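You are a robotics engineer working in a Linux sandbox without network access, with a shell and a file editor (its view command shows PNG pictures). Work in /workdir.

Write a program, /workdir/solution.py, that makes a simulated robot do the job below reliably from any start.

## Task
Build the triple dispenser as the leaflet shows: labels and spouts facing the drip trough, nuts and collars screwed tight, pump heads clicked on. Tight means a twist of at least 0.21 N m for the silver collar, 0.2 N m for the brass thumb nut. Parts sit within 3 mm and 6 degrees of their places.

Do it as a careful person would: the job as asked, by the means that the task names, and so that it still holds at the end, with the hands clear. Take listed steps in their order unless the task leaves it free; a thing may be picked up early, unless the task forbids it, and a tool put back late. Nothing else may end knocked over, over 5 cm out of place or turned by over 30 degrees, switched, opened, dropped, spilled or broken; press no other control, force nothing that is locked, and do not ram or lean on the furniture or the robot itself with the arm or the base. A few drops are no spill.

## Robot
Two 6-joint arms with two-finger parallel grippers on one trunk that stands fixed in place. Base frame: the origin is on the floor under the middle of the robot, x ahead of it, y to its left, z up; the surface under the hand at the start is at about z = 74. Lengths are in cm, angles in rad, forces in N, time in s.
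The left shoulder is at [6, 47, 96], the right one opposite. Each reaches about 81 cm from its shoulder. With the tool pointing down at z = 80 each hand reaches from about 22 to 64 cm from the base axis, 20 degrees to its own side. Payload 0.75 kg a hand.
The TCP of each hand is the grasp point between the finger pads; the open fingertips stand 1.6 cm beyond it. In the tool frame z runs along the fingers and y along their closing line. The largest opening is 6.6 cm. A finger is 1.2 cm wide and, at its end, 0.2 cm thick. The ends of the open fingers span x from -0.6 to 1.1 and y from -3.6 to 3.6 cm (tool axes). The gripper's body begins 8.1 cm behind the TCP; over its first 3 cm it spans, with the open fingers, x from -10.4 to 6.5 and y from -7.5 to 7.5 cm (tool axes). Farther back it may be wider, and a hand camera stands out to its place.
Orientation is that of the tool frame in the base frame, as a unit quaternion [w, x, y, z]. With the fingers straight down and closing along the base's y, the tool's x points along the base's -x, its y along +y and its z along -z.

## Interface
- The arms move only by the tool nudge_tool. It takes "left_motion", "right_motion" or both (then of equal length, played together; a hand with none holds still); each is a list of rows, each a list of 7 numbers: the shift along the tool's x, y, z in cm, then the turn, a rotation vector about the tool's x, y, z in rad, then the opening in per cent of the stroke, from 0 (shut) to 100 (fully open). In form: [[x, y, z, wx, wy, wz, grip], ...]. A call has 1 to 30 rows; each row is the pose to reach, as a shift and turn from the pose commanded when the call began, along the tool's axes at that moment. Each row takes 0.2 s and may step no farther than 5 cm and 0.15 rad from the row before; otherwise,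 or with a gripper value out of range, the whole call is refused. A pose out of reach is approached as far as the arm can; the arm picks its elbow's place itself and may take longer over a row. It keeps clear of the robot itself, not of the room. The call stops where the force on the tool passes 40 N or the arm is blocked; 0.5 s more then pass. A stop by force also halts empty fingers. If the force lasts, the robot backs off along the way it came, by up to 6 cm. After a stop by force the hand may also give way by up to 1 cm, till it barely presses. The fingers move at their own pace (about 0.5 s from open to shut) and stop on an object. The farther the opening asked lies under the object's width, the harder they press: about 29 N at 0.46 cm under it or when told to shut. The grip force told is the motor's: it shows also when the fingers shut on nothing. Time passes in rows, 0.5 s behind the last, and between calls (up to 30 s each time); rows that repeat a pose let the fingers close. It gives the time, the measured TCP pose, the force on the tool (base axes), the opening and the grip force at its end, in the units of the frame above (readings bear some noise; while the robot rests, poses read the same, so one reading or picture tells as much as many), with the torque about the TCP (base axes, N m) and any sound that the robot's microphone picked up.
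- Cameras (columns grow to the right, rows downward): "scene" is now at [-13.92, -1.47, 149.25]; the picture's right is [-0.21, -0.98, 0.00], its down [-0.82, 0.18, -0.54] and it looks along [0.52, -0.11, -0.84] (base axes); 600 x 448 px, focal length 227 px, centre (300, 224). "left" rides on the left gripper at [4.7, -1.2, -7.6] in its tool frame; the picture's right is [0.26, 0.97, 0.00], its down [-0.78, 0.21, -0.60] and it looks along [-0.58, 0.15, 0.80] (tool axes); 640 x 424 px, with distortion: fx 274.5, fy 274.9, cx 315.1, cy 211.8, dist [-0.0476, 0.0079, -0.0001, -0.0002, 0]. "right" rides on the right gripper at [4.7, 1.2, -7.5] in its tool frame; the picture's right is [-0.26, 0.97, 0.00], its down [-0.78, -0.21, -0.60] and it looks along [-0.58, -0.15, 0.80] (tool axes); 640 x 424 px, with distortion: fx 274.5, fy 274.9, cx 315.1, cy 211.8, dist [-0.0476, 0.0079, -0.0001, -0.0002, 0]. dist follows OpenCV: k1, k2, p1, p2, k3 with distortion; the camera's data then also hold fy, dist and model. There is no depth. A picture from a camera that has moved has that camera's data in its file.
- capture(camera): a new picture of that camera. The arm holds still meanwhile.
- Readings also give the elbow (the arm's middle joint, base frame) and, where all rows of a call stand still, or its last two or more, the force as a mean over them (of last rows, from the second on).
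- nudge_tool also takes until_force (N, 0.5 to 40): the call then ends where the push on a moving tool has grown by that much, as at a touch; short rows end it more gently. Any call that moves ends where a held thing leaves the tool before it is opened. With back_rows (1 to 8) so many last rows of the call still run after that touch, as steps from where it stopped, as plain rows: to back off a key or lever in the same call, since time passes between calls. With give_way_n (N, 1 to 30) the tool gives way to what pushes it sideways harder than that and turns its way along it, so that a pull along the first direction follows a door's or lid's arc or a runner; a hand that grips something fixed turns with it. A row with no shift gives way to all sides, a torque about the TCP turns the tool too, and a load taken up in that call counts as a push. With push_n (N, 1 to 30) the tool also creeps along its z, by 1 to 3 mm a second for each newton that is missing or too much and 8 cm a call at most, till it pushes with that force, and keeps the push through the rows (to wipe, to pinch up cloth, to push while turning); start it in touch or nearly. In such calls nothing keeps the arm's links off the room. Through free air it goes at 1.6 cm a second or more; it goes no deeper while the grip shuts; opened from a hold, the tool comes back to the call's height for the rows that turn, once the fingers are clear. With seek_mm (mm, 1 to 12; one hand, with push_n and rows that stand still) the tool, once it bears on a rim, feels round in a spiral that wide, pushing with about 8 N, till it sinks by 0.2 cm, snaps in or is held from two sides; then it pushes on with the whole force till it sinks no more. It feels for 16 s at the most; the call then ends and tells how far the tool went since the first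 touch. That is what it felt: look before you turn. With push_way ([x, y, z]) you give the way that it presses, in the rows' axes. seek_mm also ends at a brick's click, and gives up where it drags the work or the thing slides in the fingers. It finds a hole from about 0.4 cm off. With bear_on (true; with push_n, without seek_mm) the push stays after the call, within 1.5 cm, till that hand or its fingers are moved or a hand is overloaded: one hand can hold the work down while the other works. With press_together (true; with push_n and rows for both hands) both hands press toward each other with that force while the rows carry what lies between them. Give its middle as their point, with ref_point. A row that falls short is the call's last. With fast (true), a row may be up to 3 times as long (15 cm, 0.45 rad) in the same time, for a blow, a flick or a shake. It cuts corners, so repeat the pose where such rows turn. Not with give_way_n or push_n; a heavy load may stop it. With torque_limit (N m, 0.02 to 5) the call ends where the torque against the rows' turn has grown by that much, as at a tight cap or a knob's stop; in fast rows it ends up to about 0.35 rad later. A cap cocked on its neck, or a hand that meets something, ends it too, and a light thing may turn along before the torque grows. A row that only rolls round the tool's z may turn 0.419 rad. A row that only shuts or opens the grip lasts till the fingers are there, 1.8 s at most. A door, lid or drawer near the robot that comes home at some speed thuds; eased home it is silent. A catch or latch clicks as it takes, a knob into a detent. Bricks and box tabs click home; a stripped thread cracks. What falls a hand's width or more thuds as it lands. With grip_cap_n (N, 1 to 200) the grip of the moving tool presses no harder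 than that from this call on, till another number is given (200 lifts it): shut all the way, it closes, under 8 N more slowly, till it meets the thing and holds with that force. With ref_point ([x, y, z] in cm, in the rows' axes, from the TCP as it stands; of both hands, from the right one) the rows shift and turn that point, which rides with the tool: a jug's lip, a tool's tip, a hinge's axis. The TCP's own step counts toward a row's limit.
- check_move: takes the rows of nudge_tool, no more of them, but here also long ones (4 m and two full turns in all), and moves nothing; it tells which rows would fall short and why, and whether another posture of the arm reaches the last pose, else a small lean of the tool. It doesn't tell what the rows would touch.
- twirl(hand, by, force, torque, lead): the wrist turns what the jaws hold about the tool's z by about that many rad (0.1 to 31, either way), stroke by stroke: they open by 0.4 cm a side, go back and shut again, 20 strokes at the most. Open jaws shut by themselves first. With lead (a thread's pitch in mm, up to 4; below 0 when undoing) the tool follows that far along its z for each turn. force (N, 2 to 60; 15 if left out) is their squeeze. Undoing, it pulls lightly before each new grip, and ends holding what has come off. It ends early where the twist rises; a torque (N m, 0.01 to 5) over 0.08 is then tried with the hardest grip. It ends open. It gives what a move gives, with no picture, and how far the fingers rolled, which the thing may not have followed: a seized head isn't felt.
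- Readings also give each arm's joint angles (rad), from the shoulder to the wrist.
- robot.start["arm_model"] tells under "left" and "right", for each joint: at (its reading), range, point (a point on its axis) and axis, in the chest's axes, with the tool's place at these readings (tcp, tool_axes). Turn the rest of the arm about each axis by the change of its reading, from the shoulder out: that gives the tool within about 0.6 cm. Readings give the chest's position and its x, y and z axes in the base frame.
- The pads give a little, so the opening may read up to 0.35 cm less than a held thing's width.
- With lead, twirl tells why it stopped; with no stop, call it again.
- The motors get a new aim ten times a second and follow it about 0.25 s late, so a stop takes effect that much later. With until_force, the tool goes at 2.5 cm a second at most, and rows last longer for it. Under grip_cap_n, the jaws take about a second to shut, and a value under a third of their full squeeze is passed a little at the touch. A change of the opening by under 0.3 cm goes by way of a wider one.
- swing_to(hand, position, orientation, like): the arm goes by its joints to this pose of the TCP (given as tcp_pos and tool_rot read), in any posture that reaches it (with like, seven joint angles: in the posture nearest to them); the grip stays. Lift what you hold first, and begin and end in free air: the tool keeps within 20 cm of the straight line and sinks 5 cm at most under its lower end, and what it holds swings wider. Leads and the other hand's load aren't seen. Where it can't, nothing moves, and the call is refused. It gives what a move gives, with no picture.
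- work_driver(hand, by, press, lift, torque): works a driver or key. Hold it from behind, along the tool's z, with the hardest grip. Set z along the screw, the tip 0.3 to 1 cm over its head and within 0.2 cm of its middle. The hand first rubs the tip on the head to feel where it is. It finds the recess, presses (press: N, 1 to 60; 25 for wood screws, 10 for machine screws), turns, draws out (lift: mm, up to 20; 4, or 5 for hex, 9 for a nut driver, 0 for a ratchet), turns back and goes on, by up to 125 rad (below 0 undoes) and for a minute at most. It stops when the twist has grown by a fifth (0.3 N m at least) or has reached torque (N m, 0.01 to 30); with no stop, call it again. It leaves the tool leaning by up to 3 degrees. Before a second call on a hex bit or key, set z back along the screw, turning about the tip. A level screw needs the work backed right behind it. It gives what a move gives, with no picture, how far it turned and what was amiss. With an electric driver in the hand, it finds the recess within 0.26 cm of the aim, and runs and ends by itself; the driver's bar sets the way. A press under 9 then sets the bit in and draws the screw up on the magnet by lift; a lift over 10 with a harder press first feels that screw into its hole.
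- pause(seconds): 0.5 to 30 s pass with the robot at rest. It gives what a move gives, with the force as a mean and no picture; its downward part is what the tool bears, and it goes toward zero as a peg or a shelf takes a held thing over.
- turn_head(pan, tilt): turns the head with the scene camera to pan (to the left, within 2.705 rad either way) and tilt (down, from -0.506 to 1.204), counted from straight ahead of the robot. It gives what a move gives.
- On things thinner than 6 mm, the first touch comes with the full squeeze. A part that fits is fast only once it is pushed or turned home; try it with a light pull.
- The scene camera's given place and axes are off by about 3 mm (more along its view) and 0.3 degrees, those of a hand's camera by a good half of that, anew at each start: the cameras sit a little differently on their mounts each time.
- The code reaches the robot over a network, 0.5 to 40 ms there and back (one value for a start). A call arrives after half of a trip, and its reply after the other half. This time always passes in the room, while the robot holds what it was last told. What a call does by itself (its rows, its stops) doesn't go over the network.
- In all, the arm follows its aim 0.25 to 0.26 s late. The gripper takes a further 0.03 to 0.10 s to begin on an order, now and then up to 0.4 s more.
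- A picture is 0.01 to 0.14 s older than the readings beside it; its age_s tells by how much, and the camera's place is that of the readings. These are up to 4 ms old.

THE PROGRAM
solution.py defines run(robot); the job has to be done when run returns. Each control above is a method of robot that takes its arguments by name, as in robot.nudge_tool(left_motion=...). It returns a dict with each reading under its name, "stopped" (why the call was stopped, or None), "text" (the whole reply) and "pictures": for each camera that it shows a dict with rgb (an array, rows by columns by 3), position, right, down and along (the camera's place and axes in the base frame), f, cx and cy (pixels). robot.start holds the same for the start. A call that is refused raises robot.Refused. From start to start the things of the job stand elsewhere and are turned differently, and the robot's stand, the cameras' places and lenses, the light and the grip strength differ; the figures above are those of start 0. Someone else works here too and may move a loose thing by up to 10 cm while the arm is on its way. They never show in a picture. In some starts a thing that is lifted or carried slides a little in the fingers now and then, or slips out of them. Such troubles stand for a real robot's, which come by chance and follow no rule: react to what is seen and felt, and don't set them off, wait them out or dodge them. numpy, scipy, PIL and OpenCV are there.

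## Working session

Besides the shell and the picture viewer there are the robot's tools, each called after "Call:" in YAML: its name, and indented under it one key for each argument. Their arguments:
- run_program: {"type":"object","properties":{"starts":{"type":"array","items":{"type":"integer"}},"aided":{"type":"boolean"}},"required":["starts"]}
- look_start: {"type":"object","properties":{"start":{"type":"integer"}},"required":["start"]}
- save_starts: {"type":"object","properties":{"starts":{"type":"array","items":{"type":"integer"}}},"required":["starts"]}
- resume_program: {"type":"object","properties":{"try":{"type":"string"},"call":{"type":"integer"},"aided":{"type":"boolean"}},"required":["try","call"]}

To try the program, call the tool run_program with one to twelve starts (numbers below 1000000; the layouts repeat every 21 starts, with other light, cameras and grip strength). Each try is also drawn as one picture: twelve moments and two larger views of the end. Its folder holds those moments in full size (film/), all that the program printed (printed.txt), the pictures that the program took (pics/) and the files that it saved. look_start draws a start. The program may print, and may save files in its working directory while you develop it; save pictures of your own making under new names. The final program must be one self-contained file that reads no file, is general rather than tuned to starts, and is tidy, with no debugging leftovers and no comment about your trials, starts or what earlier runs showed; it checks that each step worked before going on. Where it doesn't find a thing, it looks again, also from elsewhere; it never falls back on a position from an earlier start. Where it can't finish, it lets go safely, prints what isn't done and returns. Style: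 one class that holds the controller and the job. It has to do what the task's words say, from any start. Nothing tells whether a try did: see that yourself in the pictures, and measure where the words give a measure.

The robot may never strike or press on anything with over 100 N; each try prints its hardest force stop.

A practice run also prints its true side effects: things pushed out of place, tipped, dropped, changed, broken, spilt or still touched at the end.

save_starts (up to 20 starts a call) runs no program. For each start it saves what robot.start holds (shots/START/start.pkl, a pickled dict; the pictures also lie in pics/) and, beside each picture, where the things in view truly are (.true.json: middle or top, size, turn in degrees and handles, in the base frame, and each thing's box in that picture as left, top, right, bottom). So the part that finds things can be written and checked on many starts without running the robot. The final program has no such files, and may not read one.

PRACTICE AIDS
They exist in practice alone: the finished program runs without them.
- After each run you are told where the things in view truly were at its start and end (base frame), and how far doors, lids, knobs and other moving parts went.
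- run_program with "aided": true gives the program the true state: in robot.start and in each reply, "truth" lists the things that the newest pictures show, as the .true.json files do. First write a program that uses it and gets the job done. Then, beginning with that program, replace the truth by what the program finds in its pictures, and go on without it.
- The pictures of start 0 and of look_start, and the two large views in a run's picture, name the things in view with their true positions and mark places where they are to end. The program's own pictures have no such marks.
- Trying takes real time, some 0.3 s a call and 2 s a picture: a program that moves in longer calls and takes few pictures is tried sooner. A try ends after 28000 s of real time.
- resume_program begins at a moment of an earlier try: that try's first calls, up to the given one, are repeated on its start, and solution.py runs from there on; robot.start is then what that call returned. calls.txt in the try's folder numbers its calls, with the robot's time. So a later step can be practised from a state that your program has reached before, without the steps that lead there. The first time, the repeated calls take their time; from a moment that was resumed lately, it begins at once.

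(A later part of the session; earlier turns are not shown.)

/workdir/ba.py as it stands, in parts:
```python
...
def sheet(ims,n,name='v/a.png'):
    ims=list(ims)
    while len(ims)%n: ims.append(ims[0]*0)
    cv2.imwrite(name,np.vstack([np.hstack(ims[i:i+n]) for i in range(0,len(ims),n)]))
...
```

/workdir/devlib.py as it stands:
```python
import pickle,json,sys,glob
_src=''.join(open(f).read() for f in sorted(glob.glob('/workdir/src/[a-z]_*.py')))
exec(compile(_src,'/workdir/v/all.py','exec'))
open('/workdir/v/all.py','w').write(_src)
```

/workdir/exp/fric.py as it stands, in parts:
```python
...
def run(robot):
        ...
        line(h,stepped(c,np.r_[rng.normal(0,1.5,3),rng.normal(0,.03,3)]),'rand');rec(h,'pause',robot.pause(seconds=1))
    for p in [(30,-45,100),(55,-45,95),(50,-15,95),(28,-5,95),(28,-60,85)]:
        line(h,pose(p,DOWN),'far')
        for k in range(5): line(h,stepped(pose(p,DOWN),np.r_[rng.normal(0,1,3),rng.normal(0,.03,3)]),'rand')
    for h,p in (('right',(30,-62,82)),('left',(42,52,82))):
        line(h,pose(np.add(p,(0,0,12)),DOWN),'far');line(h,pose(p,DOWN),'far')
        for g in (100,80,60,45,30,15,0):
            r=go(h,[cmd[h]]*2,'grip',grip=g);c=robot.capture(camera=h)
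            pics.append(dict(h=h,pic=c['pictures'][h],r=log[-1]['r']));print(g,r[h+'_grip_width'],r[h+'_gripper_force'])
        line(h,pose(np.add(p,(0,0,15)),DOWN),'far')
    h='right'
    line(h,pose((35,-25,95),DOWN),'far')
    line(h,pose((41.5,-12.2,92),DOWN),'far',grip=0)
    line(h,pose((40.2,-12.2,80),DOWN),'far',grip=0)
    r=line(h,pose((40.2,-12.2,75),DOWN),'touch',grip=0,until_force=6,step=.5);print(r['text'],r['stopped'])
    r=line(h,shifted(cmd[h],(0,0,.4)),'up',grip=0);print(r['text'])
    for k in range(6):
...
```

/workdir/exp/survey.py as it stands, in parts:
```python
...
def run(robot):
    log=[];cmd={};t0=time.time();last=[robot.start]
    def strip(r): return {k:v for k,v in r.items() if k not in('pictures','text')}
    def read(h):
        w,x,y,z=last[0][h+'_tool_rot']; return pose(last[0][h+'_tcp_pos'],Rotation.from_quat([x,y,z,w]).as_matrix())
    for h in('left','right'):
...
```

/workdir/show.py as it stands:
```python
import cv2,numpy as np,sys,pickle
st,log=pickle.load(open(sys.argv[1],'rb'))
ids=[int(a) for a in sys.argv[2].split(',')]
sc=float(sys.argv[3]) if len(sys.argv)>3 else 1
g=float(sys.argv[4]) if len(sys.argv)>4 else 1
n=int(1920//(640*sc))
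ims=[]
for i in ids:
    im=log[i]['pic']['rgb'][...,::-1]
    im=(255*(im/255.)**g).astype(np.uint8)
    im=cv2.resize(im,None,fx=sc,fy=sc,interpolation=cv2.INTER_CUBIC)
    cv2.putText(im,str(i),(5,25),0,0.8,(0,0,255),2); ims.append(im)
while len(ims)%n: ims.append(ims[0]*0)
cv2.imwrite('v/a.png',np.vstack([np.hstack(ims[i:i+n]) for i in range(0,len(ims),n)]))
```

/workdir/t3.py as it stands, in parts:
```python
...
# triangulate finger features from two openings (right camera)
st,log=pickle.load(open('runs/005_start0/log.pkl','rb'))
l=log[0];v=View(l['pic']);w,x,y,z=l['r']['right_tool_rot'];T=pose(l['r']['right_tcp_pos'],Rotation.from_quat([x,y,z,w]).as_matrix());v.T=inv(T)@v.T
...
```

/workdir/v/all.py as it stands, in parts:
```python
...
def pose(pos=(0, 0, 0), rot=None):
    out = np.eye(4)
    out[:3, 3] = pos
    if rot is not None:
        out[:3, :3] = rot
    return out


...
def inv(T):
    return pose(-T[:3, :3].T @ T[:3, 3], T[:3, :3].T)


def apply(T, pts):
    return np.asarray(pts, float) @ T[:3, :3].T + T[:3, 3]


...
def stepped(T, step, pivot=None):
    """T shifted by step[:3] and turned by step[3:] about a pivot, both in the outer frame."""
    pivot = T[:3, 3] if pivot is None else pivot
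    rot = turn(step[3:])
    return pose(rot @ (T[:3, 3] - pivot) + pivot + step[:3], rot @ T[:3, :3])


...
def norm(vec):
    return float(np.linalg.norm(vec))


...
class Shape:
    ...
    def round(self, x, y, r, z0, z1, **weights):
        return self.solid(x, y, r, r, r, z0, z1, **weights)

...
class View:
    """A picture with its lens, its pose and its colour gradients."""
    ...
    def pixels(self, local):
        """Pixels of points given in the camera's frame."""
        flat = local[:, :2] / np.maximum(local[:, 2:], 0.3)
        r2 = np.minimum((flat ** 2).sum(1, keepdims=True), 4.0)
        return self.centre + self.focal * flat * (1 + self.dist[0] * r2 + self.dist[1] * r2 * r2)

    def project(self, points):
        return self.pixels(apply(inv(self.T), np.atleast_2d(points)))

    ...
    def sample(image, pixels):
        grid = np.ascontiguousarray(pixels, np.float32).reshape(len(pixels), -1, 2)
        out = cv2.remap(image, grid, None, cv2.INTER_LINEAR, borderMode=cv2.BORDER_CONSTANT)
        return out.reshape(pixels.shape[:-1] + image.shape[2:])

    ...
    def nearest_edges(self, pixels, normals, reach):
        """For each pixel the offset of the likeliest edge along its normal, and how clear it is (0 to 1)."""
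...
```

Call:
run_program:
  starts: [1,3,5,10,12,14,15,18]
  aided: true

```text
start 1: the program ran to its end; ended at 30 s after 25 calls; force stops 0; side effects: none; picture: runs/008_start1/film.png
truly, at the start (base frame, cm): dispenser rack middle [51.9, 4.1, 80.2], turned -92.0 degrees; shampoo bottle middle [43.8, 28.3, 80.3], turned 1.0 degrees; white pump middle [52.6, -19.7, 81.5], turned 83.0 degrees; conditioner bottle middle [60.0, 37.2, 80.3], turned -7.0 degrees; white pump middle [51.9, -25.2, 81.5], turned 83.0 degrees; body wash bottle middle [34.5, 21.8, 80.3], turned 171.0 degrees; white pump middle [51.3, -30.6, 81.5], turned 83.0 degrees; spacer sleeve middle [34.2, 33.3, 78.3], turned 125.0 degrees; spacer sleeve middle [50.1, 31.1, 78.3], turned 117.0 degrees; lock bar middle [66.3, 6.6, 75.6], turned -88.0 degrees; drip trough middle [30.5, 6.1, 75.3], turned 92.0 degrees; drip grid middle [35.5, -24.1, 75.7], turned -84.0 degrees; silver collar middle [39.9, -1.4, 74.9], turned -155.0 degrees; black pump head middle [42.8, -17.0, 75.0], turned -90.0 degrees; silver collar middle [37.0, -8.9, 74.9], turned 128.0 degrees; black pump head middle [41.8, -28.4, 75.0], turned 20.0 degrees
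truly, at the end (base frame, cm): dispenser rack middle [51.9, 4.1, 80.2], turned -92.0 degrees; shampoo bottle middle [43.8, 28.3, 80.3], turned 1.0 degrees; white pump middle [52.6, -19.7, 81.5], turned 83.0 degrees; conditioner bottle middle [60.0, 37.2, 80.3], turned -7.0 degrees; white pump middle [51.9, -25.2, 81.5], turned 83.0 degrees; body wash bottle middle [34.5, 21.8, 80.3], turned 171.0 degrees; white pump middle [51.3, -30.6, 81.5], turned 83.0 degrees; spacer sleeve middle [34.2, 33.3, 78.3], turned 125.0 degrees; spacer sleeve middle [50.1, 31.1, 78.3], turned 117.0 degrees; lock bar middle [66.3, 6.6, 75.6], turned -88.0 degrees; drip trough middle [30.5, 6.1, 75.3], turned 92.0 degrees; drip grid middle [35.5, -24.1, 75.7], turned -84.0 degrees; silver collar middle [39.9, -1.4, 74.9], turned -155.0 degrees; black pump head middle [42.8, -17.0, 75.0], turned -90.0 degrees; silver collar middle [37.0, -8.9, 74.9], turned 128.0 degrees; black pump head middle [41.8, -28.4, 75.0], turned 20.0 degrees
33.65181303024292 30.4

start 3: the program ran to its end; ended at 31 s after 25 calls; force stops 0; side effects: none; picture: runs/008_start3/film.png
truly, at the start (base frame, cm): dispenser rack middle [46.4, -12.6, 80.2], turned 83.0 degrees; shampoo bottle middle [32.6, 2.9, 80.3], turned -49.0 degrees; white pump middle [50.9, -39.1, 81.5], turned 98.0 degrees; conditioner bottle middle [29.8, 23.8, 80.3], turned -154.0 degrees; white pump middle [51.7, -44.6, 81.5], turned 98.0 degrees; body wash bottle middle [56.2, 9.2, 80.3], turned 123.0 degrees; white pump middle [52.5, -50.0, 81.5], turned 98.0 degrees; spacer sleeve middle [38.3, 11.1, 78.3], turned 61.0 degrees; spacer sleeve middle [41.8, 29.6, 78.3], turned 53.0 degrees; lock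 bar middle [61.2, -12.8, 75.6], turned -90.0 degrees; drip trough middle [31.2, -21.0, 75.3], turned -70.0 degrees; drip grid middle [27.7, -46.5, 75.7], turned -94.0 degrees; silver collar middle [61.5, -33.0, 74.9], turned -95.0 degrees; black pump head middle [37.6, -36.6, 75.0], turned 34.0 degrees; silver collar middle [34.4, -44.7, 74.9], turned -79.0 degrees; black pump head middle [35.7, -55.0, 75.0], turned 151.0 degrees
truly, at the end (base frame, cm): dispenser rack middle [46.4, -12.6, 80.2], turned 83.0 degrees; shampoo bottle middle [32.6, 2.9, 80.3], turned -49.0 degrees; white pump middle [50.9, -39.1, 81.5], turned 98.0 degrees; conditioner bottle middle [29.8, 23.8, 80.3], turned -154.0 degrees; white pump middle [51.7, -44.6, 81.5], turned 98.0 degrees; body wash bottle middle [56.2, 9.2, 80.3], turned 123.0 degrees; white pump middle [52.5, -50.0, 81.5], turned 98.0 degrees; spacer sleeve middle [38.3, 11.1, 78.3], turned 61.0 degrees; spacer sleeve middle [41.8, 29.6, 78.3], turned 53.0 degrees; lock bar middle [61.2, -12.8, 75.6], turned -90.0 degrees; drip trough middle [31.2, -21.0, 75.3], turned -70.0 degrees; drip grid middle [27.7, -46.5, 75.7], turned -94.0 degrees; silver collar middle [61.5, -33.0, 74.9], turned -95.0 degrees; black pump head middle [37.6, -36.6, 75.0], turned 34.0 degrees; silver collar middle [34.4, -44.7, 74.9], turned -79.0 degrees; black pump head middle [35.7, -55.0, 75.0], turned 151.0 degrees
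37.81711006164551 31.2

start 5: the program ran to its end; ended at 31 s after 25 calls; force stops 0; side effects: none; picture: runs/008_start5/film.png
truly, at the start (base frame, cm): dispenser rack middle [53.2, -0.7, 80.2], turned -93.0 degrees; shampoo bottle middle [33.3, 5.9, 80.3], turned 103.0 degrees; white pump middle [60.5, -39.8, 81.5], turned 61.0 degrees; conditioner bottle middle [36.9, 37.0, 80.3], turned 132.0 degrees; white pump middle [57.8, -44.6, 81.5], turned 61.0 degrees; body wash bottle middle [66.7, 23.2, 80.3], turned 107.0 degrees; white pump middle [55.2, -49.4, 81.5], turned 61.0 degrees; spacer sleeve middle [39.4, 17.0, 78.3], turned 83.0 degrees; spacer sleeve middle [46.7, 27.8, 78.3], turned 74.0 degrees; lock bar middle [68.3, -15.4, 75.6], turned -91.0 degrees; drip trough middle [39.0, -10.2, 75.3], turned 70.0 degrees; drip grid middle [32.4, -48.1, 75.7], turned 77.0 degrees; silver collar middle [43.7, -40.9, 74.9], turned 80.0 degrees; black pump head middle [39.1, -25.6, 75.0], turned -155.0 degrees; silver collar middle [56.8, -25.3, 74.9], turned -42.0 degrees; black pump head middle [32.1, -33.7, 75.0], turned 24.0 degrees
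truly, at the end (base frame, cm): dispenser rack middle [53.2, -0.7, 80.2], turned -93.0 degrees; shampoo bottle middle [33.3, 5.9, 80.3], turned 103.0 degrees; white pump middle [60.5, -39.8, 81.5], turned 61.0 degrees; conditioner bottle middle [36.9, 37.0, 80.3], turned 132.0 degrees; white pump middle [57.8, -44.6, 81.5], turned 61.0 degrees; body wash bottle middle [66.7, 23.2, 80.3], turned 107.0 degrees; white pump middle [55.2, -49.4, 81.5], turned 61.0 degrees; spacer sleeve middle [39.4, 17.0, 78.3], turned 83.0 degrees; spacer sleeve middle [46.7, 27.8, 78.3], turned 74.0 degrees; lock bar middle [68.3, -15.4, 75.6], turned -91.0 degrees; drip trough middle [39.0, -10.2, 75.3], turned 70.0 degrees; drip grid middle [32.4, -48.1, 75.7], turned 77.0 degrees; silver collar middle [43.7, -40.9, 74.9], turned 80.0 degrees; black pump head middle [39.1, -25.6, 75.0], turned -155.0 degrees; silver collar middle [56.8, -25.3, 74.9], turned -42.0 degrees; black pump head middle [32.1, -33.7, 75.0], turned 24.0 degrees
35.62964105606079 30.9

start 10: the program ran to its end; ended at 31 s after 25 calls; force stops 0; side effects: none; picture: runs/008_start10/film.png
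truly, at the start (base frame, cm): dispenser rack middle [47.2, -5.2, 80.2], turned 95.0 degrees; shampoo bottle middle [32.3, 8.2, 80.3], turned -169.0 degrees; white pump middle [57.5, -33.6, 81.5], turned 87.0 degrees; conditioner bottle middle [46.9, 38.6, 80.3], turned 30.0 degrees; white pump middle [57.3, -39.1, 81.5], turned 87.0 degrees; body wash bottle middle [51.4, 16.7, 80.3], turned 114.0 degrees; white pump middle [57.0, -44.6, 81.5], turned 87.0 degrees; spacer sleeve middle [46.3, 30.2, 78.3], turned 118.0 degrees; spacer sleeve middle [37.5, 38.3, 78.3], turned 128.0 degrees; lock bar middle [63.7, -2.3, 75.6], turned -85.0 degrees; drip trough middle [32.6, -8.1, 75.3], turned -87.0 degrees; drip grid middle [31.9, -39.8, 75.7], turned 109.0 degrees; silver collar middle [42.5, -31.4, 74.9], turned 172.0 degrees; black pump head middle [72.2, -28.1, 75.0], turned -98.0 degrees; silver collar middle [26.9, -5.4, 74.9], turned 176.0 degrees; black pump head middle [30.2, -24.0, 75.0], turned 137.0 degrees
truly, at the end (base frame, cm): dispenser rack middle [47.2, -5.2, 80.2], turned 95.0 degrees; shampoo bottle middle [32.3, 8.2, 80.3], turned -169.0 degrees; white pump middle [57.5, -33.6, 81.5], turned 87.0 degrees; conditioner bottle middle [46.9, 38.6, 80.3], turned 30.0 degrees; white pump middle [57.3, -39.1, 81.5], turned 87.0 degrees; body wash bottle middle [51.4, 16.7, 80.3], turned 114.0 degrees; white pump middle [57.0, -44.6, 81.5], turned 87.0 degrees; spacer sleeve middle [46.3, 30.2, 78.3], turned 118.0 degrees; spacer sleeve middle [37.5, 38.3, 78.3], turned 128.0 degrees; lock bar middle [63.7, -2.3, 75.6], turned -85.0 degrees; drip trough middle [32.6, -8.1, 75.3], turned -87.0 degrees; drip grid middle [31.9, -39.8, 75.7], turned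 109.0 degrees; silver collar middle [42.5, -31.4, 74.9], turned 172.0 degrees; black pump head middle [72.2, -28.1, 75.0], turned -98.0 degrees; silver collar middle [26.9, -5.4, 74.9], turned 176.0 degrees; black pump head middle [30.2, -24.0, 75.0], turned 137.0 degrees
36.49335479736328 31.1

start 12: the program ran to its end; ended at 31 s after 25 calls; force stops 0; side effects: none; picture: runs/008_start12/film.png
truly, at the start (base frame, cm): dispenser rack middle [42.3, 6.0, 80.2], turned 101.0 degrees; shampoo bottle middle [62.5, 46.8, 80.3], turned 25.0 degrees; white pump middle [55.5, -27.4, 81.5], turned 72.0 degrees; conditioner bottle middle [54.1, 46.8, 80.3], turned -104.0 degrees; white pump middle [53.7, -32.7, 81.5], turned 72.0 degrees; body wash bottle middle [45.7, 36.1, 80.3], turned -6.0 degrees; white pump middle [52.0, -37.9, 81.5], turned 72.0 degrees; spacer sleeve middle [33.9, 43.6, 78.3], turned 123.0 degrees; spacer sleeve middle [38.3, 34.6, 78.3], turned 58.0 degrees; lock bar middle [58.6, 4.5, 75.6], turned -85.0 degrees; drip trough middle [36.3, -15.4, 75.3], turned 178.0 degrees; drip grid middle [29.1, -30.6, 75.7], turned -93.0 degrees; silver collar middle [43.1, -36.4, 74.9], turned 102.0 degrees; black pump head middle [52.3, -47.6, 75.0], turned -138.0 degrees; silver collar middle [51.0, -17.1, 74.9], turned 81.0 degrees; black pump head middle [37.4, -33.9, 75.0], turned 13.0 degrees
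truly, at the end (base frame, cm): dispenser rack middle [42.3, 6.0, 80.2], turned 101.0 degrees; shampoo bottle middle [62.5, 46.8, 80.3], turned 25.0 degrees; white pump middle [55.5, -27.4, 81.5], turned 72.0 degrees; conditioner bottle middle [54.1, 46.8, 80.3], turned -104.0 degrees; white pump middle [53.7, -32.7, 81.5], turned 72.0 degrees; body wash bottle middle [45.7, 36.1, 80.3], turned -6.0 degrees; white pump middle [52.0, -37.9, 81.5], turned 72.0 degrees; spacer sleeve middle [33.9, 43.6, 78.3], turned 123.0 degrees; spacer sleeve middle [38.3, 34.6, 78.3], turned 58.0 degrees; lock bar middle [58.6, 4.5, 75.6], turned -85.0 degrees; drip trough middle [36.3, -15.4, 75.3], turned 178.0 degrees; drip grid middle [29.1, -30.6, 75.7], turned -93.0 degrees; silver collar middle [43.1, -36.4, 74.9], turned 102.0 degrees; black pump head middle [52.3, -47.6, 75.0], turned -138.0 degrees; silver collar middle [51.0, -17.1, 74.9], turned 81.0 degrees; black pump head middle [37.4, -33.9, 75.0], turned 13.0 degrees
36.75311899185181 31.0

start 14: the program ran to its end; ended at 31 s after 25 calls; force stops 0; side effects: none; picture: runs/008_start14/film.png
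truly, at the start (base frame, cm): dispenser rack middle [47.4, -5.5, 80.2], turned -92.0 degrees; shampoo bottle middle [36.2, 34.0, 80.3], turned -114.0 degrees; white pump middle [69.9, -22.6, 81.5], turned 81.0 degrees; conditioner bottle middle [59.7, 20.1, 80.3], turned 25.0 degrees; white pump middle [69.0, -28.0, 81.5], turned 81.0 degrees; body wash bottle middle [45.9, 16.6, 80.3], turned 162.0 degrees; white pump middle [68.2, -33.5, 81.5], turned 81.0 degrees; spacer sleeve middle [48.4, 25.2, 78.3], turned 83.0 degrees; spacer sleeve middle [47.1, 39.4, 78.3], turned 81.0 degrees; lock bar middle [59.4, -2.2, 75.6], turned -87.0 degrees; drip trough middle [31.2, 4.8, 75.3], turned -77.0 degrees; drip grid middle [26.3, -31.9, 75.7], turned -92.0 degrees; silver collar middle [30.8, -12.4, 74.9], turned 53.0 degrees; black pump head middle [37.1, -36.6, 75.0], turned 151.0 degrees; silver collar middle [56.7, -26.7, 74.9], turned 3.0 degrees; black pump head middle [34.4, -23.7, 75.0], turned 25.0 degrees
truly, at the end (base frame, cm): dispenser rack middle [47.4, -5.5, 80.2], turned -92.0 degrees; shampoo bottle middle [36.2, 34.0, 80.3], turned -114.0 degrees; white pump middle [69.9, -22.6, 81.5], turned 81.0 degrees; conditioner bottle middle [59.7, 20.1, 80.3], turned 25.0 degrees; white pump middle [69.0, -28.0, 81.5], turned 81.0 degrees; body wash bottle middle [45.9, 16.6, 80.3], turned 162.0 degrees; white pump middle [68.2, -33.5, 81.5], turned 81.0 degrees; spacer sleeve middle [48.4, 25.2, 78.3], turned 83.0 degrees; spacer sleeve middle [47.1, 39.4, 78.3], turned 81.0 degrees; lock bar middle [59.4, -2.2, 75.6], turned -87.0 degrees; drip trough middle [31.2, 4.8, 75.3], turned -77.0 degrees; drip grid middle [26.3, -31.9, 75.7], turned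 -92.0 degrees; silver collar middle [30.8, -12.4, 74.9], turned 53.0 degrees; black pump head middle [37.1, -36.6, 75.0], turned 151.0 degrees; silver collar middle [56.7, -26.7, 74.9], turned 3.0 degrees; black pump head middle [34.4, -23.7, 75.0], turned 25.0 degrees
35.87337398529053 31.2

start 15: the program ran to its end; ended at 31 s after 25 calls; force stops 0; side effects: none; picture: runs/008_start15/film.png
truly, at the start (base frame, cm): dispenser rack middle [48.3, 0.9, 80.2], turned -94.0 degrees; shampoo bottle middle [70.7, 27.5, 80.3], turned 5.0 degrees; white pump middle [68.8, -18.7, 81.5], turned 81.0 degrees; conditioner bottle middle [33.1, 19.5, 80.3], turned 86.0 degrees; white pump middle [68.0, -24.1, 81.5], turned 81.0 degrees; body wash bottle middle [60.6, 28.0, 80.3], turned -175.0 degrees; white pump middle [67.2, -29.6, 81.5], turned 81.0 degrees; spacer sleeve middle [44.8, 36.6, 78.3], turned 123.0 degrees; spacer sleeve middle [45.9, 30.5, 78.3], turned 99.0 degrees; lock bar middle [61.8, 3.5, 75.6], turned -94.0 degrees; drip trough middle [34.5, -2.8, 75.3], turned -88.0 degrees; drip grid middle [34.4, -25.8, 75.7], turned 92.0 degrees; silver collar middle [59.7, -21.3, 74.9], turned 85.0 degrees; black pump head middle [61.9, -49.8, 75.0], turned -7.0 degrees; silver collar middle [47.8, -34.1, 74.9], turned 145.0 degrees; black pump head middle [46.5, -22.4, 75.0], turned -163.0 degrees
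truly, at the end (base frame, cm): dispenser rack middle [48.3, 0.9, 80.2], turned -94.0 degrees; shampoo bottle middle [70.7, 27.5, 80.3], turned 5.0 degrees; white pump middle [68.8, -18.7, 81.5], turned 81.0 degrees; conditioner bottle middle [33.1, 19.5, 80.3], turned 86.0 degrees; white pump middle [68.0, -24.1, 81.5], turned 81.0 degrees; body wash bottle middle [60.6, 28.0, 80.3], turned -175.0 degrees; white pump middle [67.2, -29.6, 81.5], turned 81.0 degrees; spacer sleeve middle [44.8, 36.6, 78.3], turned 123.0 degrees; spacer sleeve middle [45.9, 30.5, 78.3], turned 99.0 degrees; lock bar middle [61.8, 3.5, 75.6], turned -94.0 degrees; drip trough middle [34.5, -2.8, 75.3], turned -88.0 degrees; drip grid middle [34.4, -25.8, 75.7], turned 92.0 degrees; silver collar middle [59.7, -21.3, 74.9], turned 85.0 degrees; black pump head middle [61.9, -49.8, 75.0], turned -7.0 degrees; silver collar middle [47.8, -34.1, 74.9], turned 145.0 degrees; black pump head middle [46.5, -22.4, 75.0], turned -163.0 degrees
34.24069833755493 30.9

start 18: the program ran to its end; ended at 31 s after 25 calls; force stops 0; side effects: none; picture: runs/008_start18/film.png
truly, at the start (base frame, cm): dispenser rack middle [53.1, -0.2, 80.2], turned -89.0 degrees; shampoo bottle middle [36.2, 48.1, 80.3], turned 83.0 degrees; white pump middle [64.7, -25.9, 81.5], turned 86.0 degrees; conditioner bottle middle [56.2, 20.7, 80.3], turned 52.0 degrees; white pump middle [64.3, -31.3, 81.5], turned 86.0 degrees; body wash bottle middle [48.5, 39.3, 80.3], turned 166.0 degrees; white pump middle [63.9, -36.8, 81.5], turned 86.0 degrees; spacer sleeve middle [46.3, 28.2, 78.3], turned 61.0 degrees; spacer sleeve middle [41.6, 39.1, 78.3], turned 113.0 degrees; lock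 bar middle [64.6, 3.9, 75.6], turned -89.0 degrees; drip trough middle [36.2, 1.8, 75.3], turned 62.0 degrees; drip grid middle [34.5, -29.4, 75.7], turned -99.0 degrees; silver collar middle [55.9, -27.6, 74.9], turned 71.0 degrees; black pump head middle [52.9, -20.7, 75.0], turned 38.0 degrees; silver collar middle [31.9, -12.4, 74.9], turned -9.0 degrees; black pump head middle [49.4, -33.2, 75.0], turned 21.0 degrees
truly, at the end (base frame, cm): dispenser rack middle [53.1, -0.2, 80.2], turned -89.0 degrees; shampoo bottle middle [36.2, 48.1, 80.3], turned 83.0 degrees; white pump middle [64.7, -25.9, 81.5], turned 86.0 degrees; conditioner bottle middle [56.2, 20.7, 80.3], turned 52.0 degrees; white pump middle [64.3, -31.3, 81.5], turned 86.0 degrees; body wash bottle middle [48.5, 39.3, 80.3], turned 166.0 degrees; white pump middle [63.9, -36.8, 81.5], turned 86.0 degrees; spacer sleeve middle [46.3, 28.2, 78.3], turned 61.0 degrees; spacer sleeve middle [41.6, 39.1, 78.3], turned 113.0 degrees; lock bar middle [64.6, 3.9, 75.6], turned -89.0 degrees; drip trough middle [36.2, 1.8, 75.3], turned 62.0 degrees; drip grid middle [34.5, -29.4, 75.7], turned -99.0 degrees; silver collar middle [55.9, -27.6, 74.9], turned 71.0 degrees; black pump head middle [52.9, -20.7, 75.0], turned 38.0 degrees; silver collar middle [31.9, -12.4, 74.9], turned -9.0 degrees; black pump head middle [49.4, -33.2, 75.0], turned 21.0 degrees
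34.99337124824524 31.2
```

```bash
cd /workdir && python show.py runs/008_start10/log.pkl 1,3,5,2,4,6,7,8,9 1 1.0; python - <<'E'
import pickle
st,log=pickle.load(open('/workdir/runs/008_start10/log.pkl','rb'))
for l in log: print(l['h'],[t['name'][-6:] for t in l['truth']] if isinstance(l['truth'],list) else type(l['truth']))
E
```

```text
scene ['r rack', 'bottle', 'e pump', 'bottle', 'e pump', 'bottle', 'e pump', 'sleeve', 'sleeve', 'ck bar', 'trough', 'p grid', 'collar', 'p head', 'collar', 'p head']
left ['r rack', 'bottle', 'e pump', 'bottle', 'e pump', 'bottle', 'e pump', 'sleeve', 'sleeve', 'ck bar', 'trough', 'p grid', 'collar', 'p head', 'collar', 'p head']
right ['r rack', 'bottle', 'e pump', 'bottle', 'e pump', 'bottle', 'e pump', 'sleeve', 'sleeve', 'ck bar', 'trough', 'p grid', 'collar', 'p head', 'collar', 'p head']
left ['r rack', 'bottle', 'e pump', 'bottle', 'e pump', 'bottle', 'e pump', 'sleeve', 'sleeve', 'ck bar', 'trough', 'p grid', 'collar', 'p head', 'collar', 'p head']
right ['r rack', 'bottle', 'e pump', 'bottle', 'e pump', 'bottle', 'e pump', 'sleeve', 'sleeve', 'ck bar', 'trough', 'p grid', 'collar', 'p head', 'collar', 'p head']
left ['r rack', 'bottle', 'e pump', 'bottle', 'e pump', 'bottle', 'e pump', 'sleeve', 'sleeve', 'ck bar', 'trough', 'p grid', 'collar', 'p head', 'collar', 'p head']
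right ['r rack', 'bottle', 'e pump', 'bottle', 'e pump', 'bottle', 'e pump', 'sleeve', 'sleeve', 'ck bar', 'trough', 'p grid', 'collar', 'p head', 'collar', 'p head']
left ['r rack', 'bottle', 'e pump', 'bottle', 'e pump', 'bottle', 'e pump', 'sleeve', 'sleeve', 'ck bar', 'trough', 'p grid', 'collar', 'p head', 'collar', 'p head']
left ['r rack', 'bottle', 'e pump', 'bottle', 'e pump', 'bottle', 'e pump', 'sleeve', 'sleeve', 'ck bar', 'trough', 'p grid', 'collar', 'p head', 'collar', 'p head']
right ['r rack', 'bottle', 'e pump', 'bottle', 'e pump', 'bottle', 'e pump', 'sleeve', 'sleeve', 'ck bar', 'trough', 'p grid', 'collar', 'p head', 'collar', 'p head']
right ['r rack', 'bottle', 'e pump', 'bottle', 'e pump', 'bottle', 'e pump', 'sleeve', 'sleeve', 'ck bar', 'trough', 'p grid', 'collar', 'p head', 'collar', 'p head']
scene ['r rack', 'bottle', 'e pump', 'bottle', 'e pump', 'bottle', 'e pump', 'sleeve', 'sleeve', 'ck bar', 'trough', 'p grid', 'collar', 'p head', 'collar', 'p head']
```

View /workdir/v/a.png

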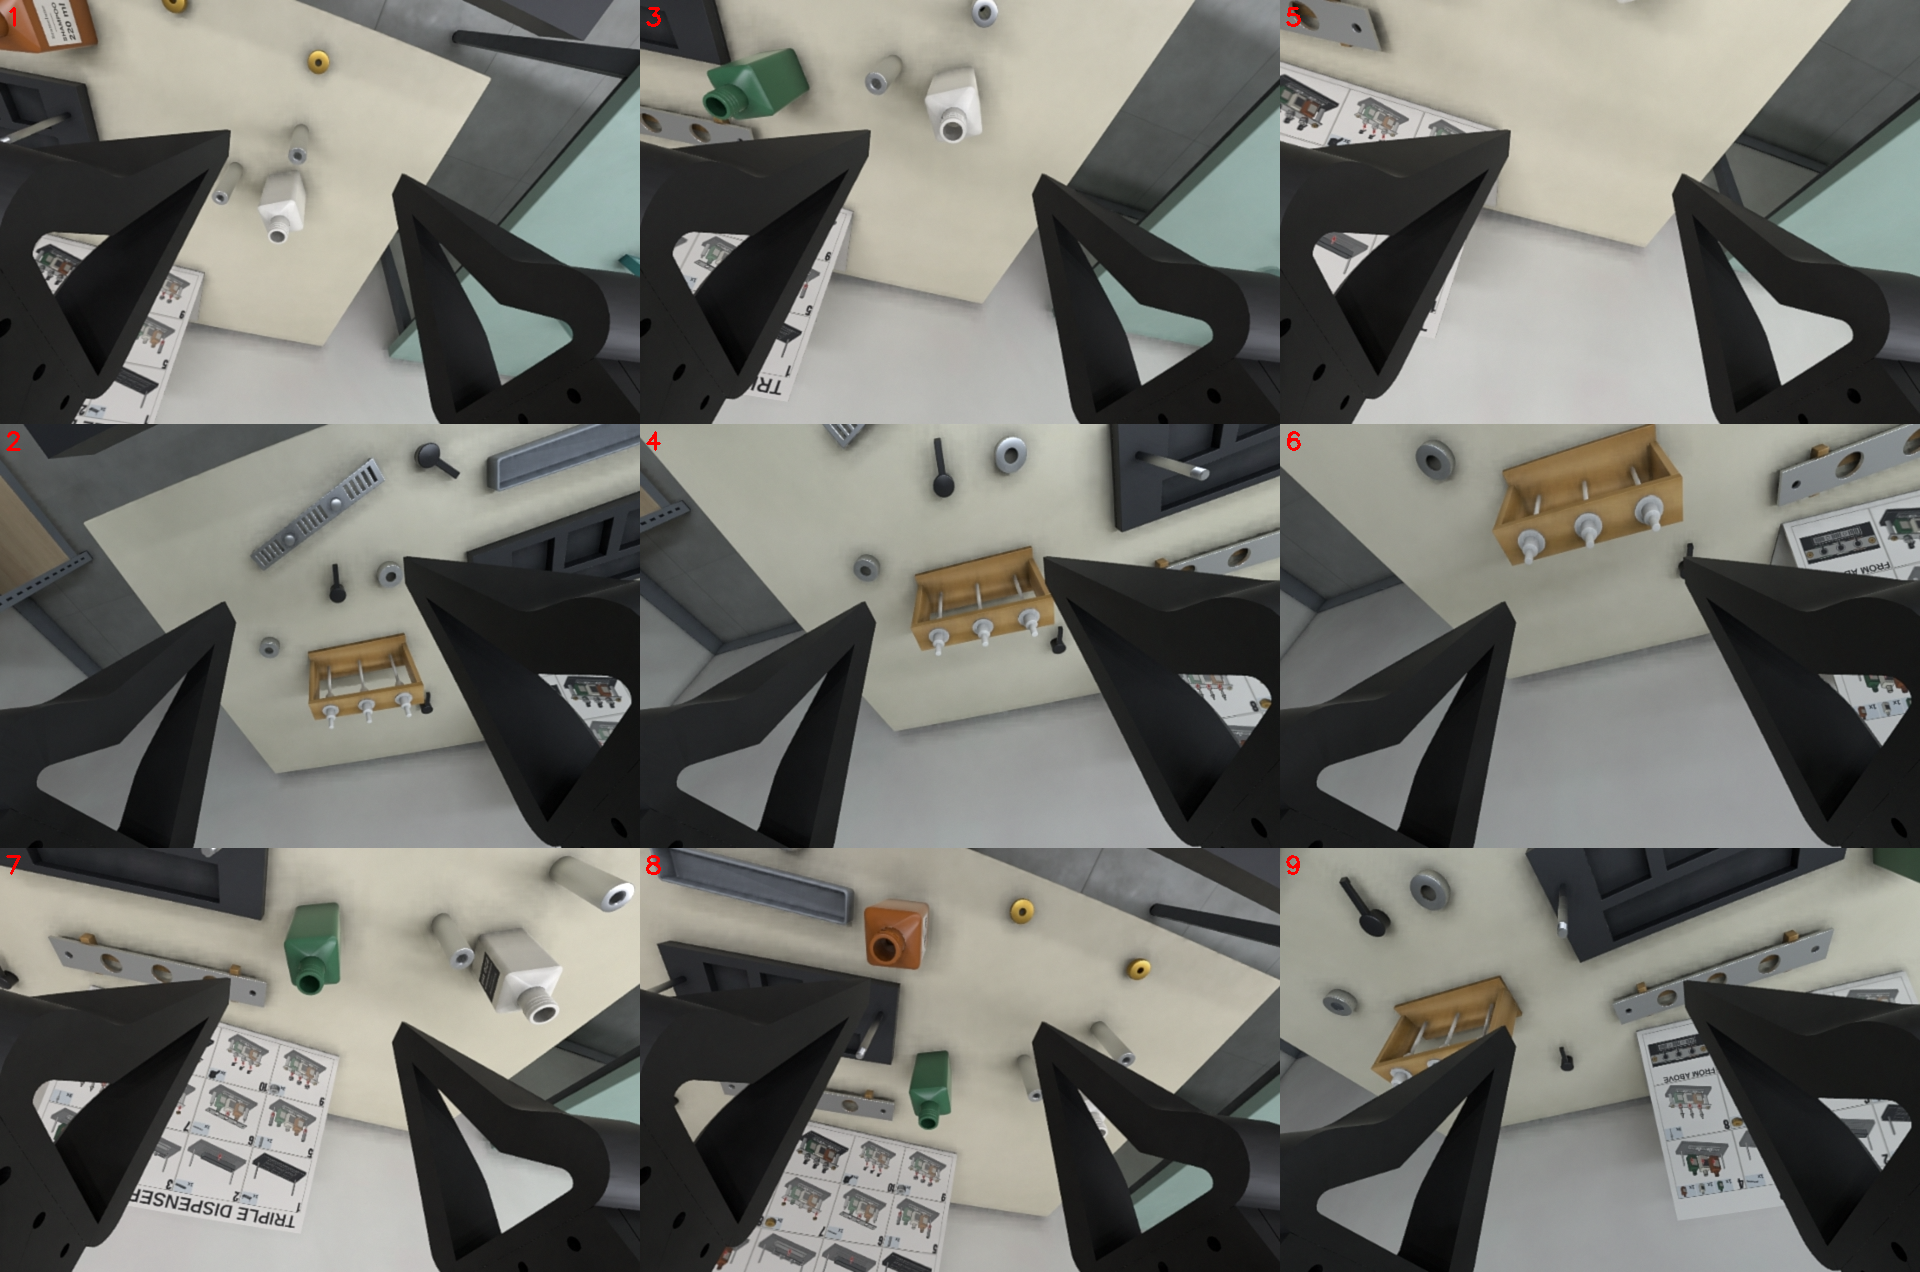

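```bash
cd /workdir && cat > t6.py <<'E'
from ba import *
from scipy.optimize import least_squares
def readT(r,h):
    w,x,y,z=r[h+'_tool_rot']; return pose(r[h+'_tcp_pos'],Rotation.from_quat([x,y,z,w]).as_matrix())
obs=[]  # (group, view in tool frame, width)
for s in range(20):
    st=pickle.load(open(f'shots/{s}/start.pkl','rb'))
    for h in('left','right'):
        v=View(st['pictures'][h]);v.T=inv(readT(st,h))@v.T;obs.append(((s,h),v,st[h+'_grip_width']))
st,log=pickle.load(open('runs/005_start0/log.pkl','rb'))
for l in log[:14]:
    h=l['h'];v=View(l['pic']);v.T=inv(readT(l['r'],h))@v.T;obs.append(((0,h),v,l['r'][h+'_grip_width']))
def lines(p,w):
    xa,xb,sa,sb,la,lb,t0,y0,zt,ws,li=p;out=[];w=w*ws/2+y0
    for s in(1,-1):
        d=np.linspace(.2,3,12);out.append(np.c_[xa-sa*d,s*(w+la*d),zt-d])
        d=np.linspace(.2,2.2,12);out.append(np.c_[xb+sb*d,s*(w+t0+lb*d),zt-d])
        out.append(np.c_[np.linspace(xa+.15,xb-.15,8),np.full(8,s*w),np.full(8,zt)])
    return out
if __name__=='__main__':
    p=np.array([-.35,.85,.33,.29,.07,.42,.2,0,1.6,1,0])
    groups=sorted({o[0] for o in obs});C=np.zeros((len(groups),6))
    for reach in(12,8,5,3,2,2):
        M=[]
        for g,v,w in obs:
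            k=groups.index(g);T=stepped(v.T,C[k]);L=lines(p,w);px=[v.pixels(apply(inv(T),l)) for l in L]
            n=np.vstack([np.tile((a[-1]-a[0])[::-1]*(1,-1)/norm(a[-1]-a[0]),(len(a),1)) for a in px]);px=np.vstack(px)
            d,c=v.nearest_edges(px,n,reach)
            a,b=(v.sample(v.level,px+(d+e)[:,None]*n) for e in(3,-3));c=c*(np.maximum(a,b)>1.5*np.minimum(a,b))*(w>1.5)
            M.append((k,px+d[:,None]*n,n,c))
        def res(x):
            q=x[:11];c=x[11:].reshape(-1,6);r=[]
            for (g,v,w),(k,t,n,cl) in zip(obs,M):
                r.append(((v.pixels(apply(inv(stepped(v.T,c[k])),np.vstack(lines(q,w))))-t)*n).sum(1)*cl)
            return np.r_[np.concatenate(r),(c/([.15]*3+[.003]*3)).ravel()*1.5,(q[8]-1.6)*5,q[10]]
        o=least_squares(res,np.r_[p,C.ravel()],loss='soft_l1',f_scale=max(.5,reach/5),max_nfev=6,x_scale='jac');p=o.x[:11];C=o.x[11:].reshape(-1,6)
        print(reach,p.round(3),np.median(abs(o.fun[o.fun!=0])).round(3))
    for h in('left','right'):
        c=C[[g[1]==h for g in groups]];print(h,c.mean(0).round(4),c.std(0).round(4))
    print(C[:2].round(3))
    ims=[]
    for i in(0,3,41,43,45,50):
        g,v,w=obs[i];T=stepped(v.T,C[groups.index(g)]);im=(255*(v.rgb[...,::-1]/255.)**.5).astype(np.uint8).copy()
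        for q in v.pixels(apply(inv(T),np.vstack(lines(p,w)))): cv2.circle(im,tuple(np.round(q*8).astype(int)),8,(0,0,255),-1,cv2.LINE_AA,3)
        ims.append(im)
    sheet(ims,3)
E
time python t6.py
```

```text
12 [-0.179  0.81   0.334  0.226  0.087  0.328  0.253  0.008  1.615  0.998
 -0.   ] 0.336
8 [-0.177  0.81   0.333  0.227  0.088  0.335  0.257  0.008  1.615  0.998
 -0.   ] 0.19
5 [-0.162  0.803  0.342  0.218  0.092  0.382  0.268  0.003  1.6    0.998
 -0.   ] 0.128
3 [-1.600e-01  8.020e-01  3.540e-01  2.100e-01  9.700e-02  4.050e-01
  2.670e-01 -1.000e-03  1.586e+00  9.980e-01  0.000e+00] 0.111
2 [-0.163  0.802  0.356  0.207  0.098  0.417  0.254 -0.002  1.58   0.998
  0.   ] 0.097
2 [-0.166  0.802  0.357  0.205  0.098  0.424  0.239 -0.002  1.575  0.998
  0.   ] 0.096
left [-0.0076 -0.0186 -0.0375 -0.     -0.     -0.0002] [0.131  0.1035 0.1248 0.0003 0.0002 0.0004]
right [ 0.0185 -0.0005  0.0391 -0.0004  0.      0.0008] [1.084e-01 1.163e-01 1.750e-01 1.400e-03 1.000e-04 1.500e-03]
[[-0.024 -0.012  0.001 -0.     0.    -0.   ]
 [-0.028  0.219  0.061  0.     0.     0.003]]
real	3m42.016s
user	3m19.666s
sys	0m5.874s
```

View /workdir/v/a.png

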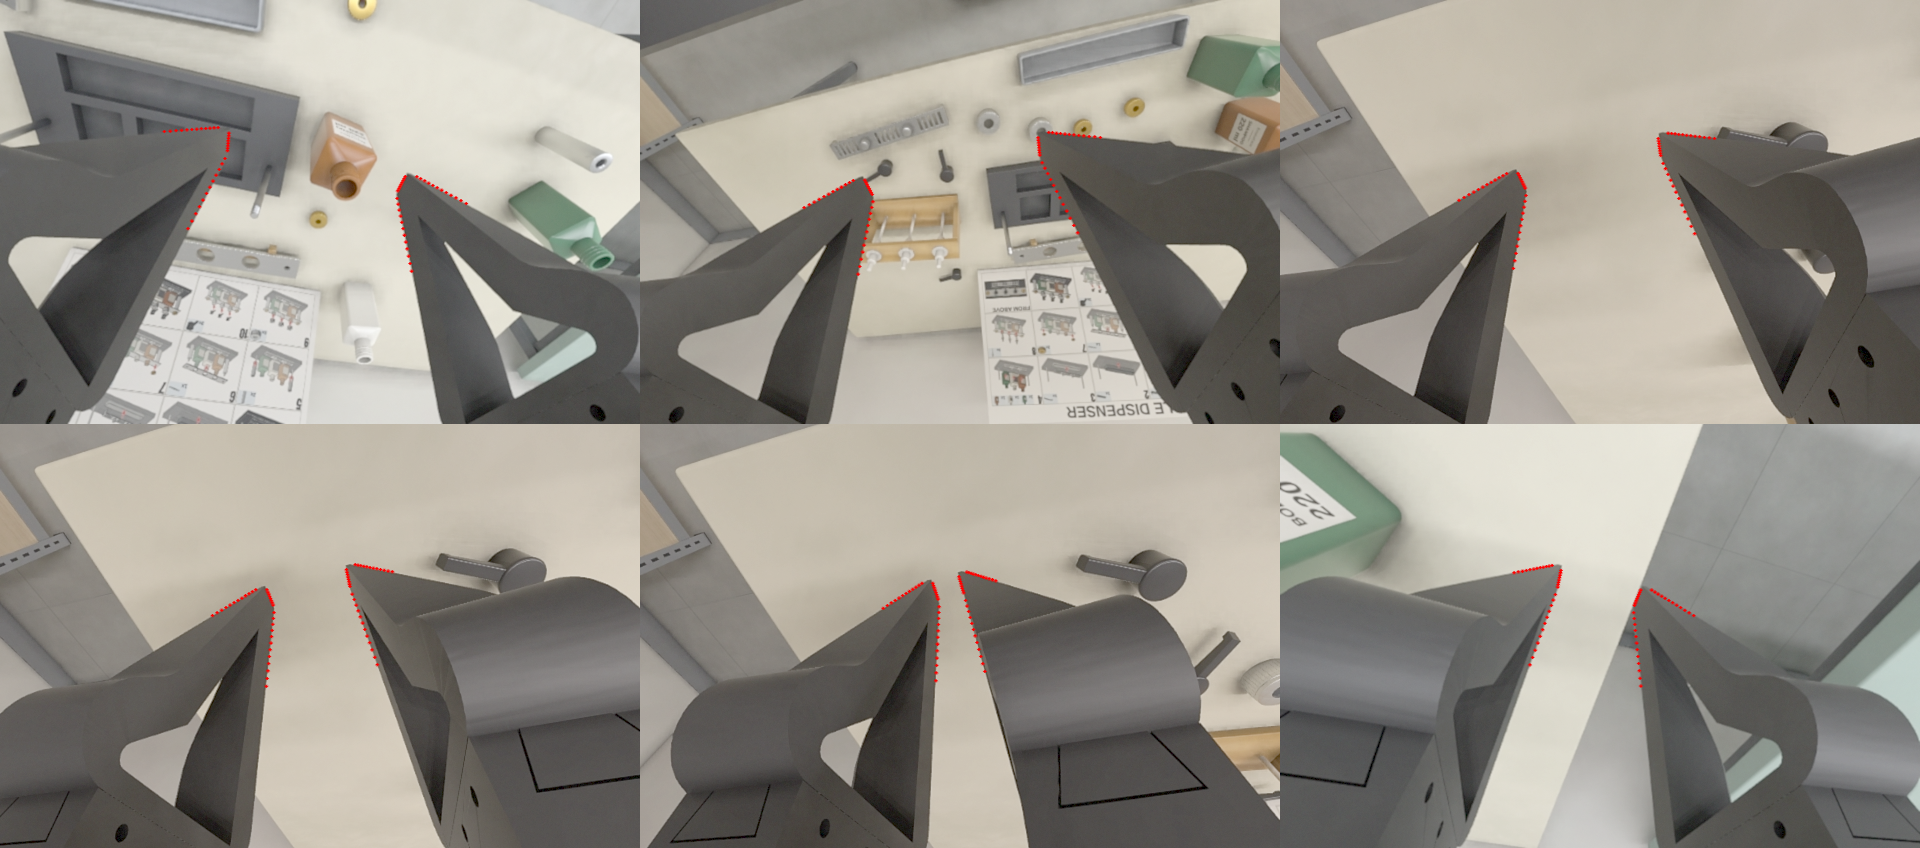

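```bash
cd /workdir && cat > t7.py <<'E'
from ba import *
def readT(r,h):
    w,x,y,z=r[h+'_tool_rot']; return pose(r[h+'_tcp_pos'],Rotation.from_quat([x,y,z,w]).as_matrix())
st,log=pickle.load(open('runs/005_start0/log.pkl','rb'))
C={'left':np.array([-.024,-.012,0,0,0,0]),'right':np.array([-.028,.219,.061,0,0,.003])}
obs=[]
for i in (0,2,3,4,5,10,11):
    l=log[i];h=l['h'];v=View(l['pic']);v.T=stepped(inv(readT(l['r'],h))@v.T,C[h]);g=v.smooth.mean(2)
    obs.append((v,l['r'][h+'_grip_width'],g<62))
def hulls(p):
    cx,cz,r,y0,y1,bx,bz=p
    d=np.array([0,5.,7.])
    blade=[(x,y,1.58-e) for e in (0,4.5) for x in(-.17-.357*e,.8+.205*e) for y in(.098*e,.24+.424*e)]
    a=np.linspace(0,2*np.pi,12,endpoint=False)
    kn=[(cx+r*np.cos(t),y,cz+r*np.sin(t)) for t in a for y in(y0,y1)]+[(x,y,z) for x,z in((-1.78,-2.9),(-2.5,-5.5),(bx,bz)) for y in(y0,y1)]
    return [np.array(blade),np.array(kn)]
def mask(v,w,p):
    m=np.zeros(v.free.shape,np.uint8)
    for s in(1,-1):
        for H in hulls(p):
            P=H*(1,s,1)+(0,s*w/2,0);px=v.project(P)
            cv2.fillConvexPoly(m,cv2.convexHull(np.clip(px,-3000,3000).astype(np.int32)),1)
    return m
def cost(p):
    return sum(((mask(v,w,p)==0)&d)[130:].sum()*(3 if w<5 else .2)+((mask(v,w,p)>0)&~d).sum()*1 for v,w,d in obs[:5])
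p=np.array([1.9,-4.6,1.,.5,2.5,2.5,-6.3]);c=cost(p)
for st_ in(.3,.15,.07,.03):
    for it in range(5):
        for k in range(7):
            for s in(1,-1):
                q=p.copy();q[k]+=s*st_;cq=cost(q)
                if cq<c:p,c=q,cq
print(p.round(2),c)
ims=[]
for v,w,d in obs[:1]+obs[2:]:
    im=(255*(v.rgb[...,::-1]/255.)**.5).astype(np.uint8).copy();cs,_=cv2.findContours(mask(v,w,p),cv2.RETR_LIST,cv2.CHAIN_APPROX_NONE);cv2.drawContours(im,cs,-1,(0,0,255),1);ims.append(cv2.resize(im,None,fx=.7,fy=.7,interpolation=cv2.INTER_AREA))
sheet(ims,3)
E
time python t7.py
```

```text
[ 1.83 -4.41  1.    0.58  2.8   1.42 -7.19] 145460.0
real	0m2.962s
user	0m2.916s
sys	0m0.206s
```

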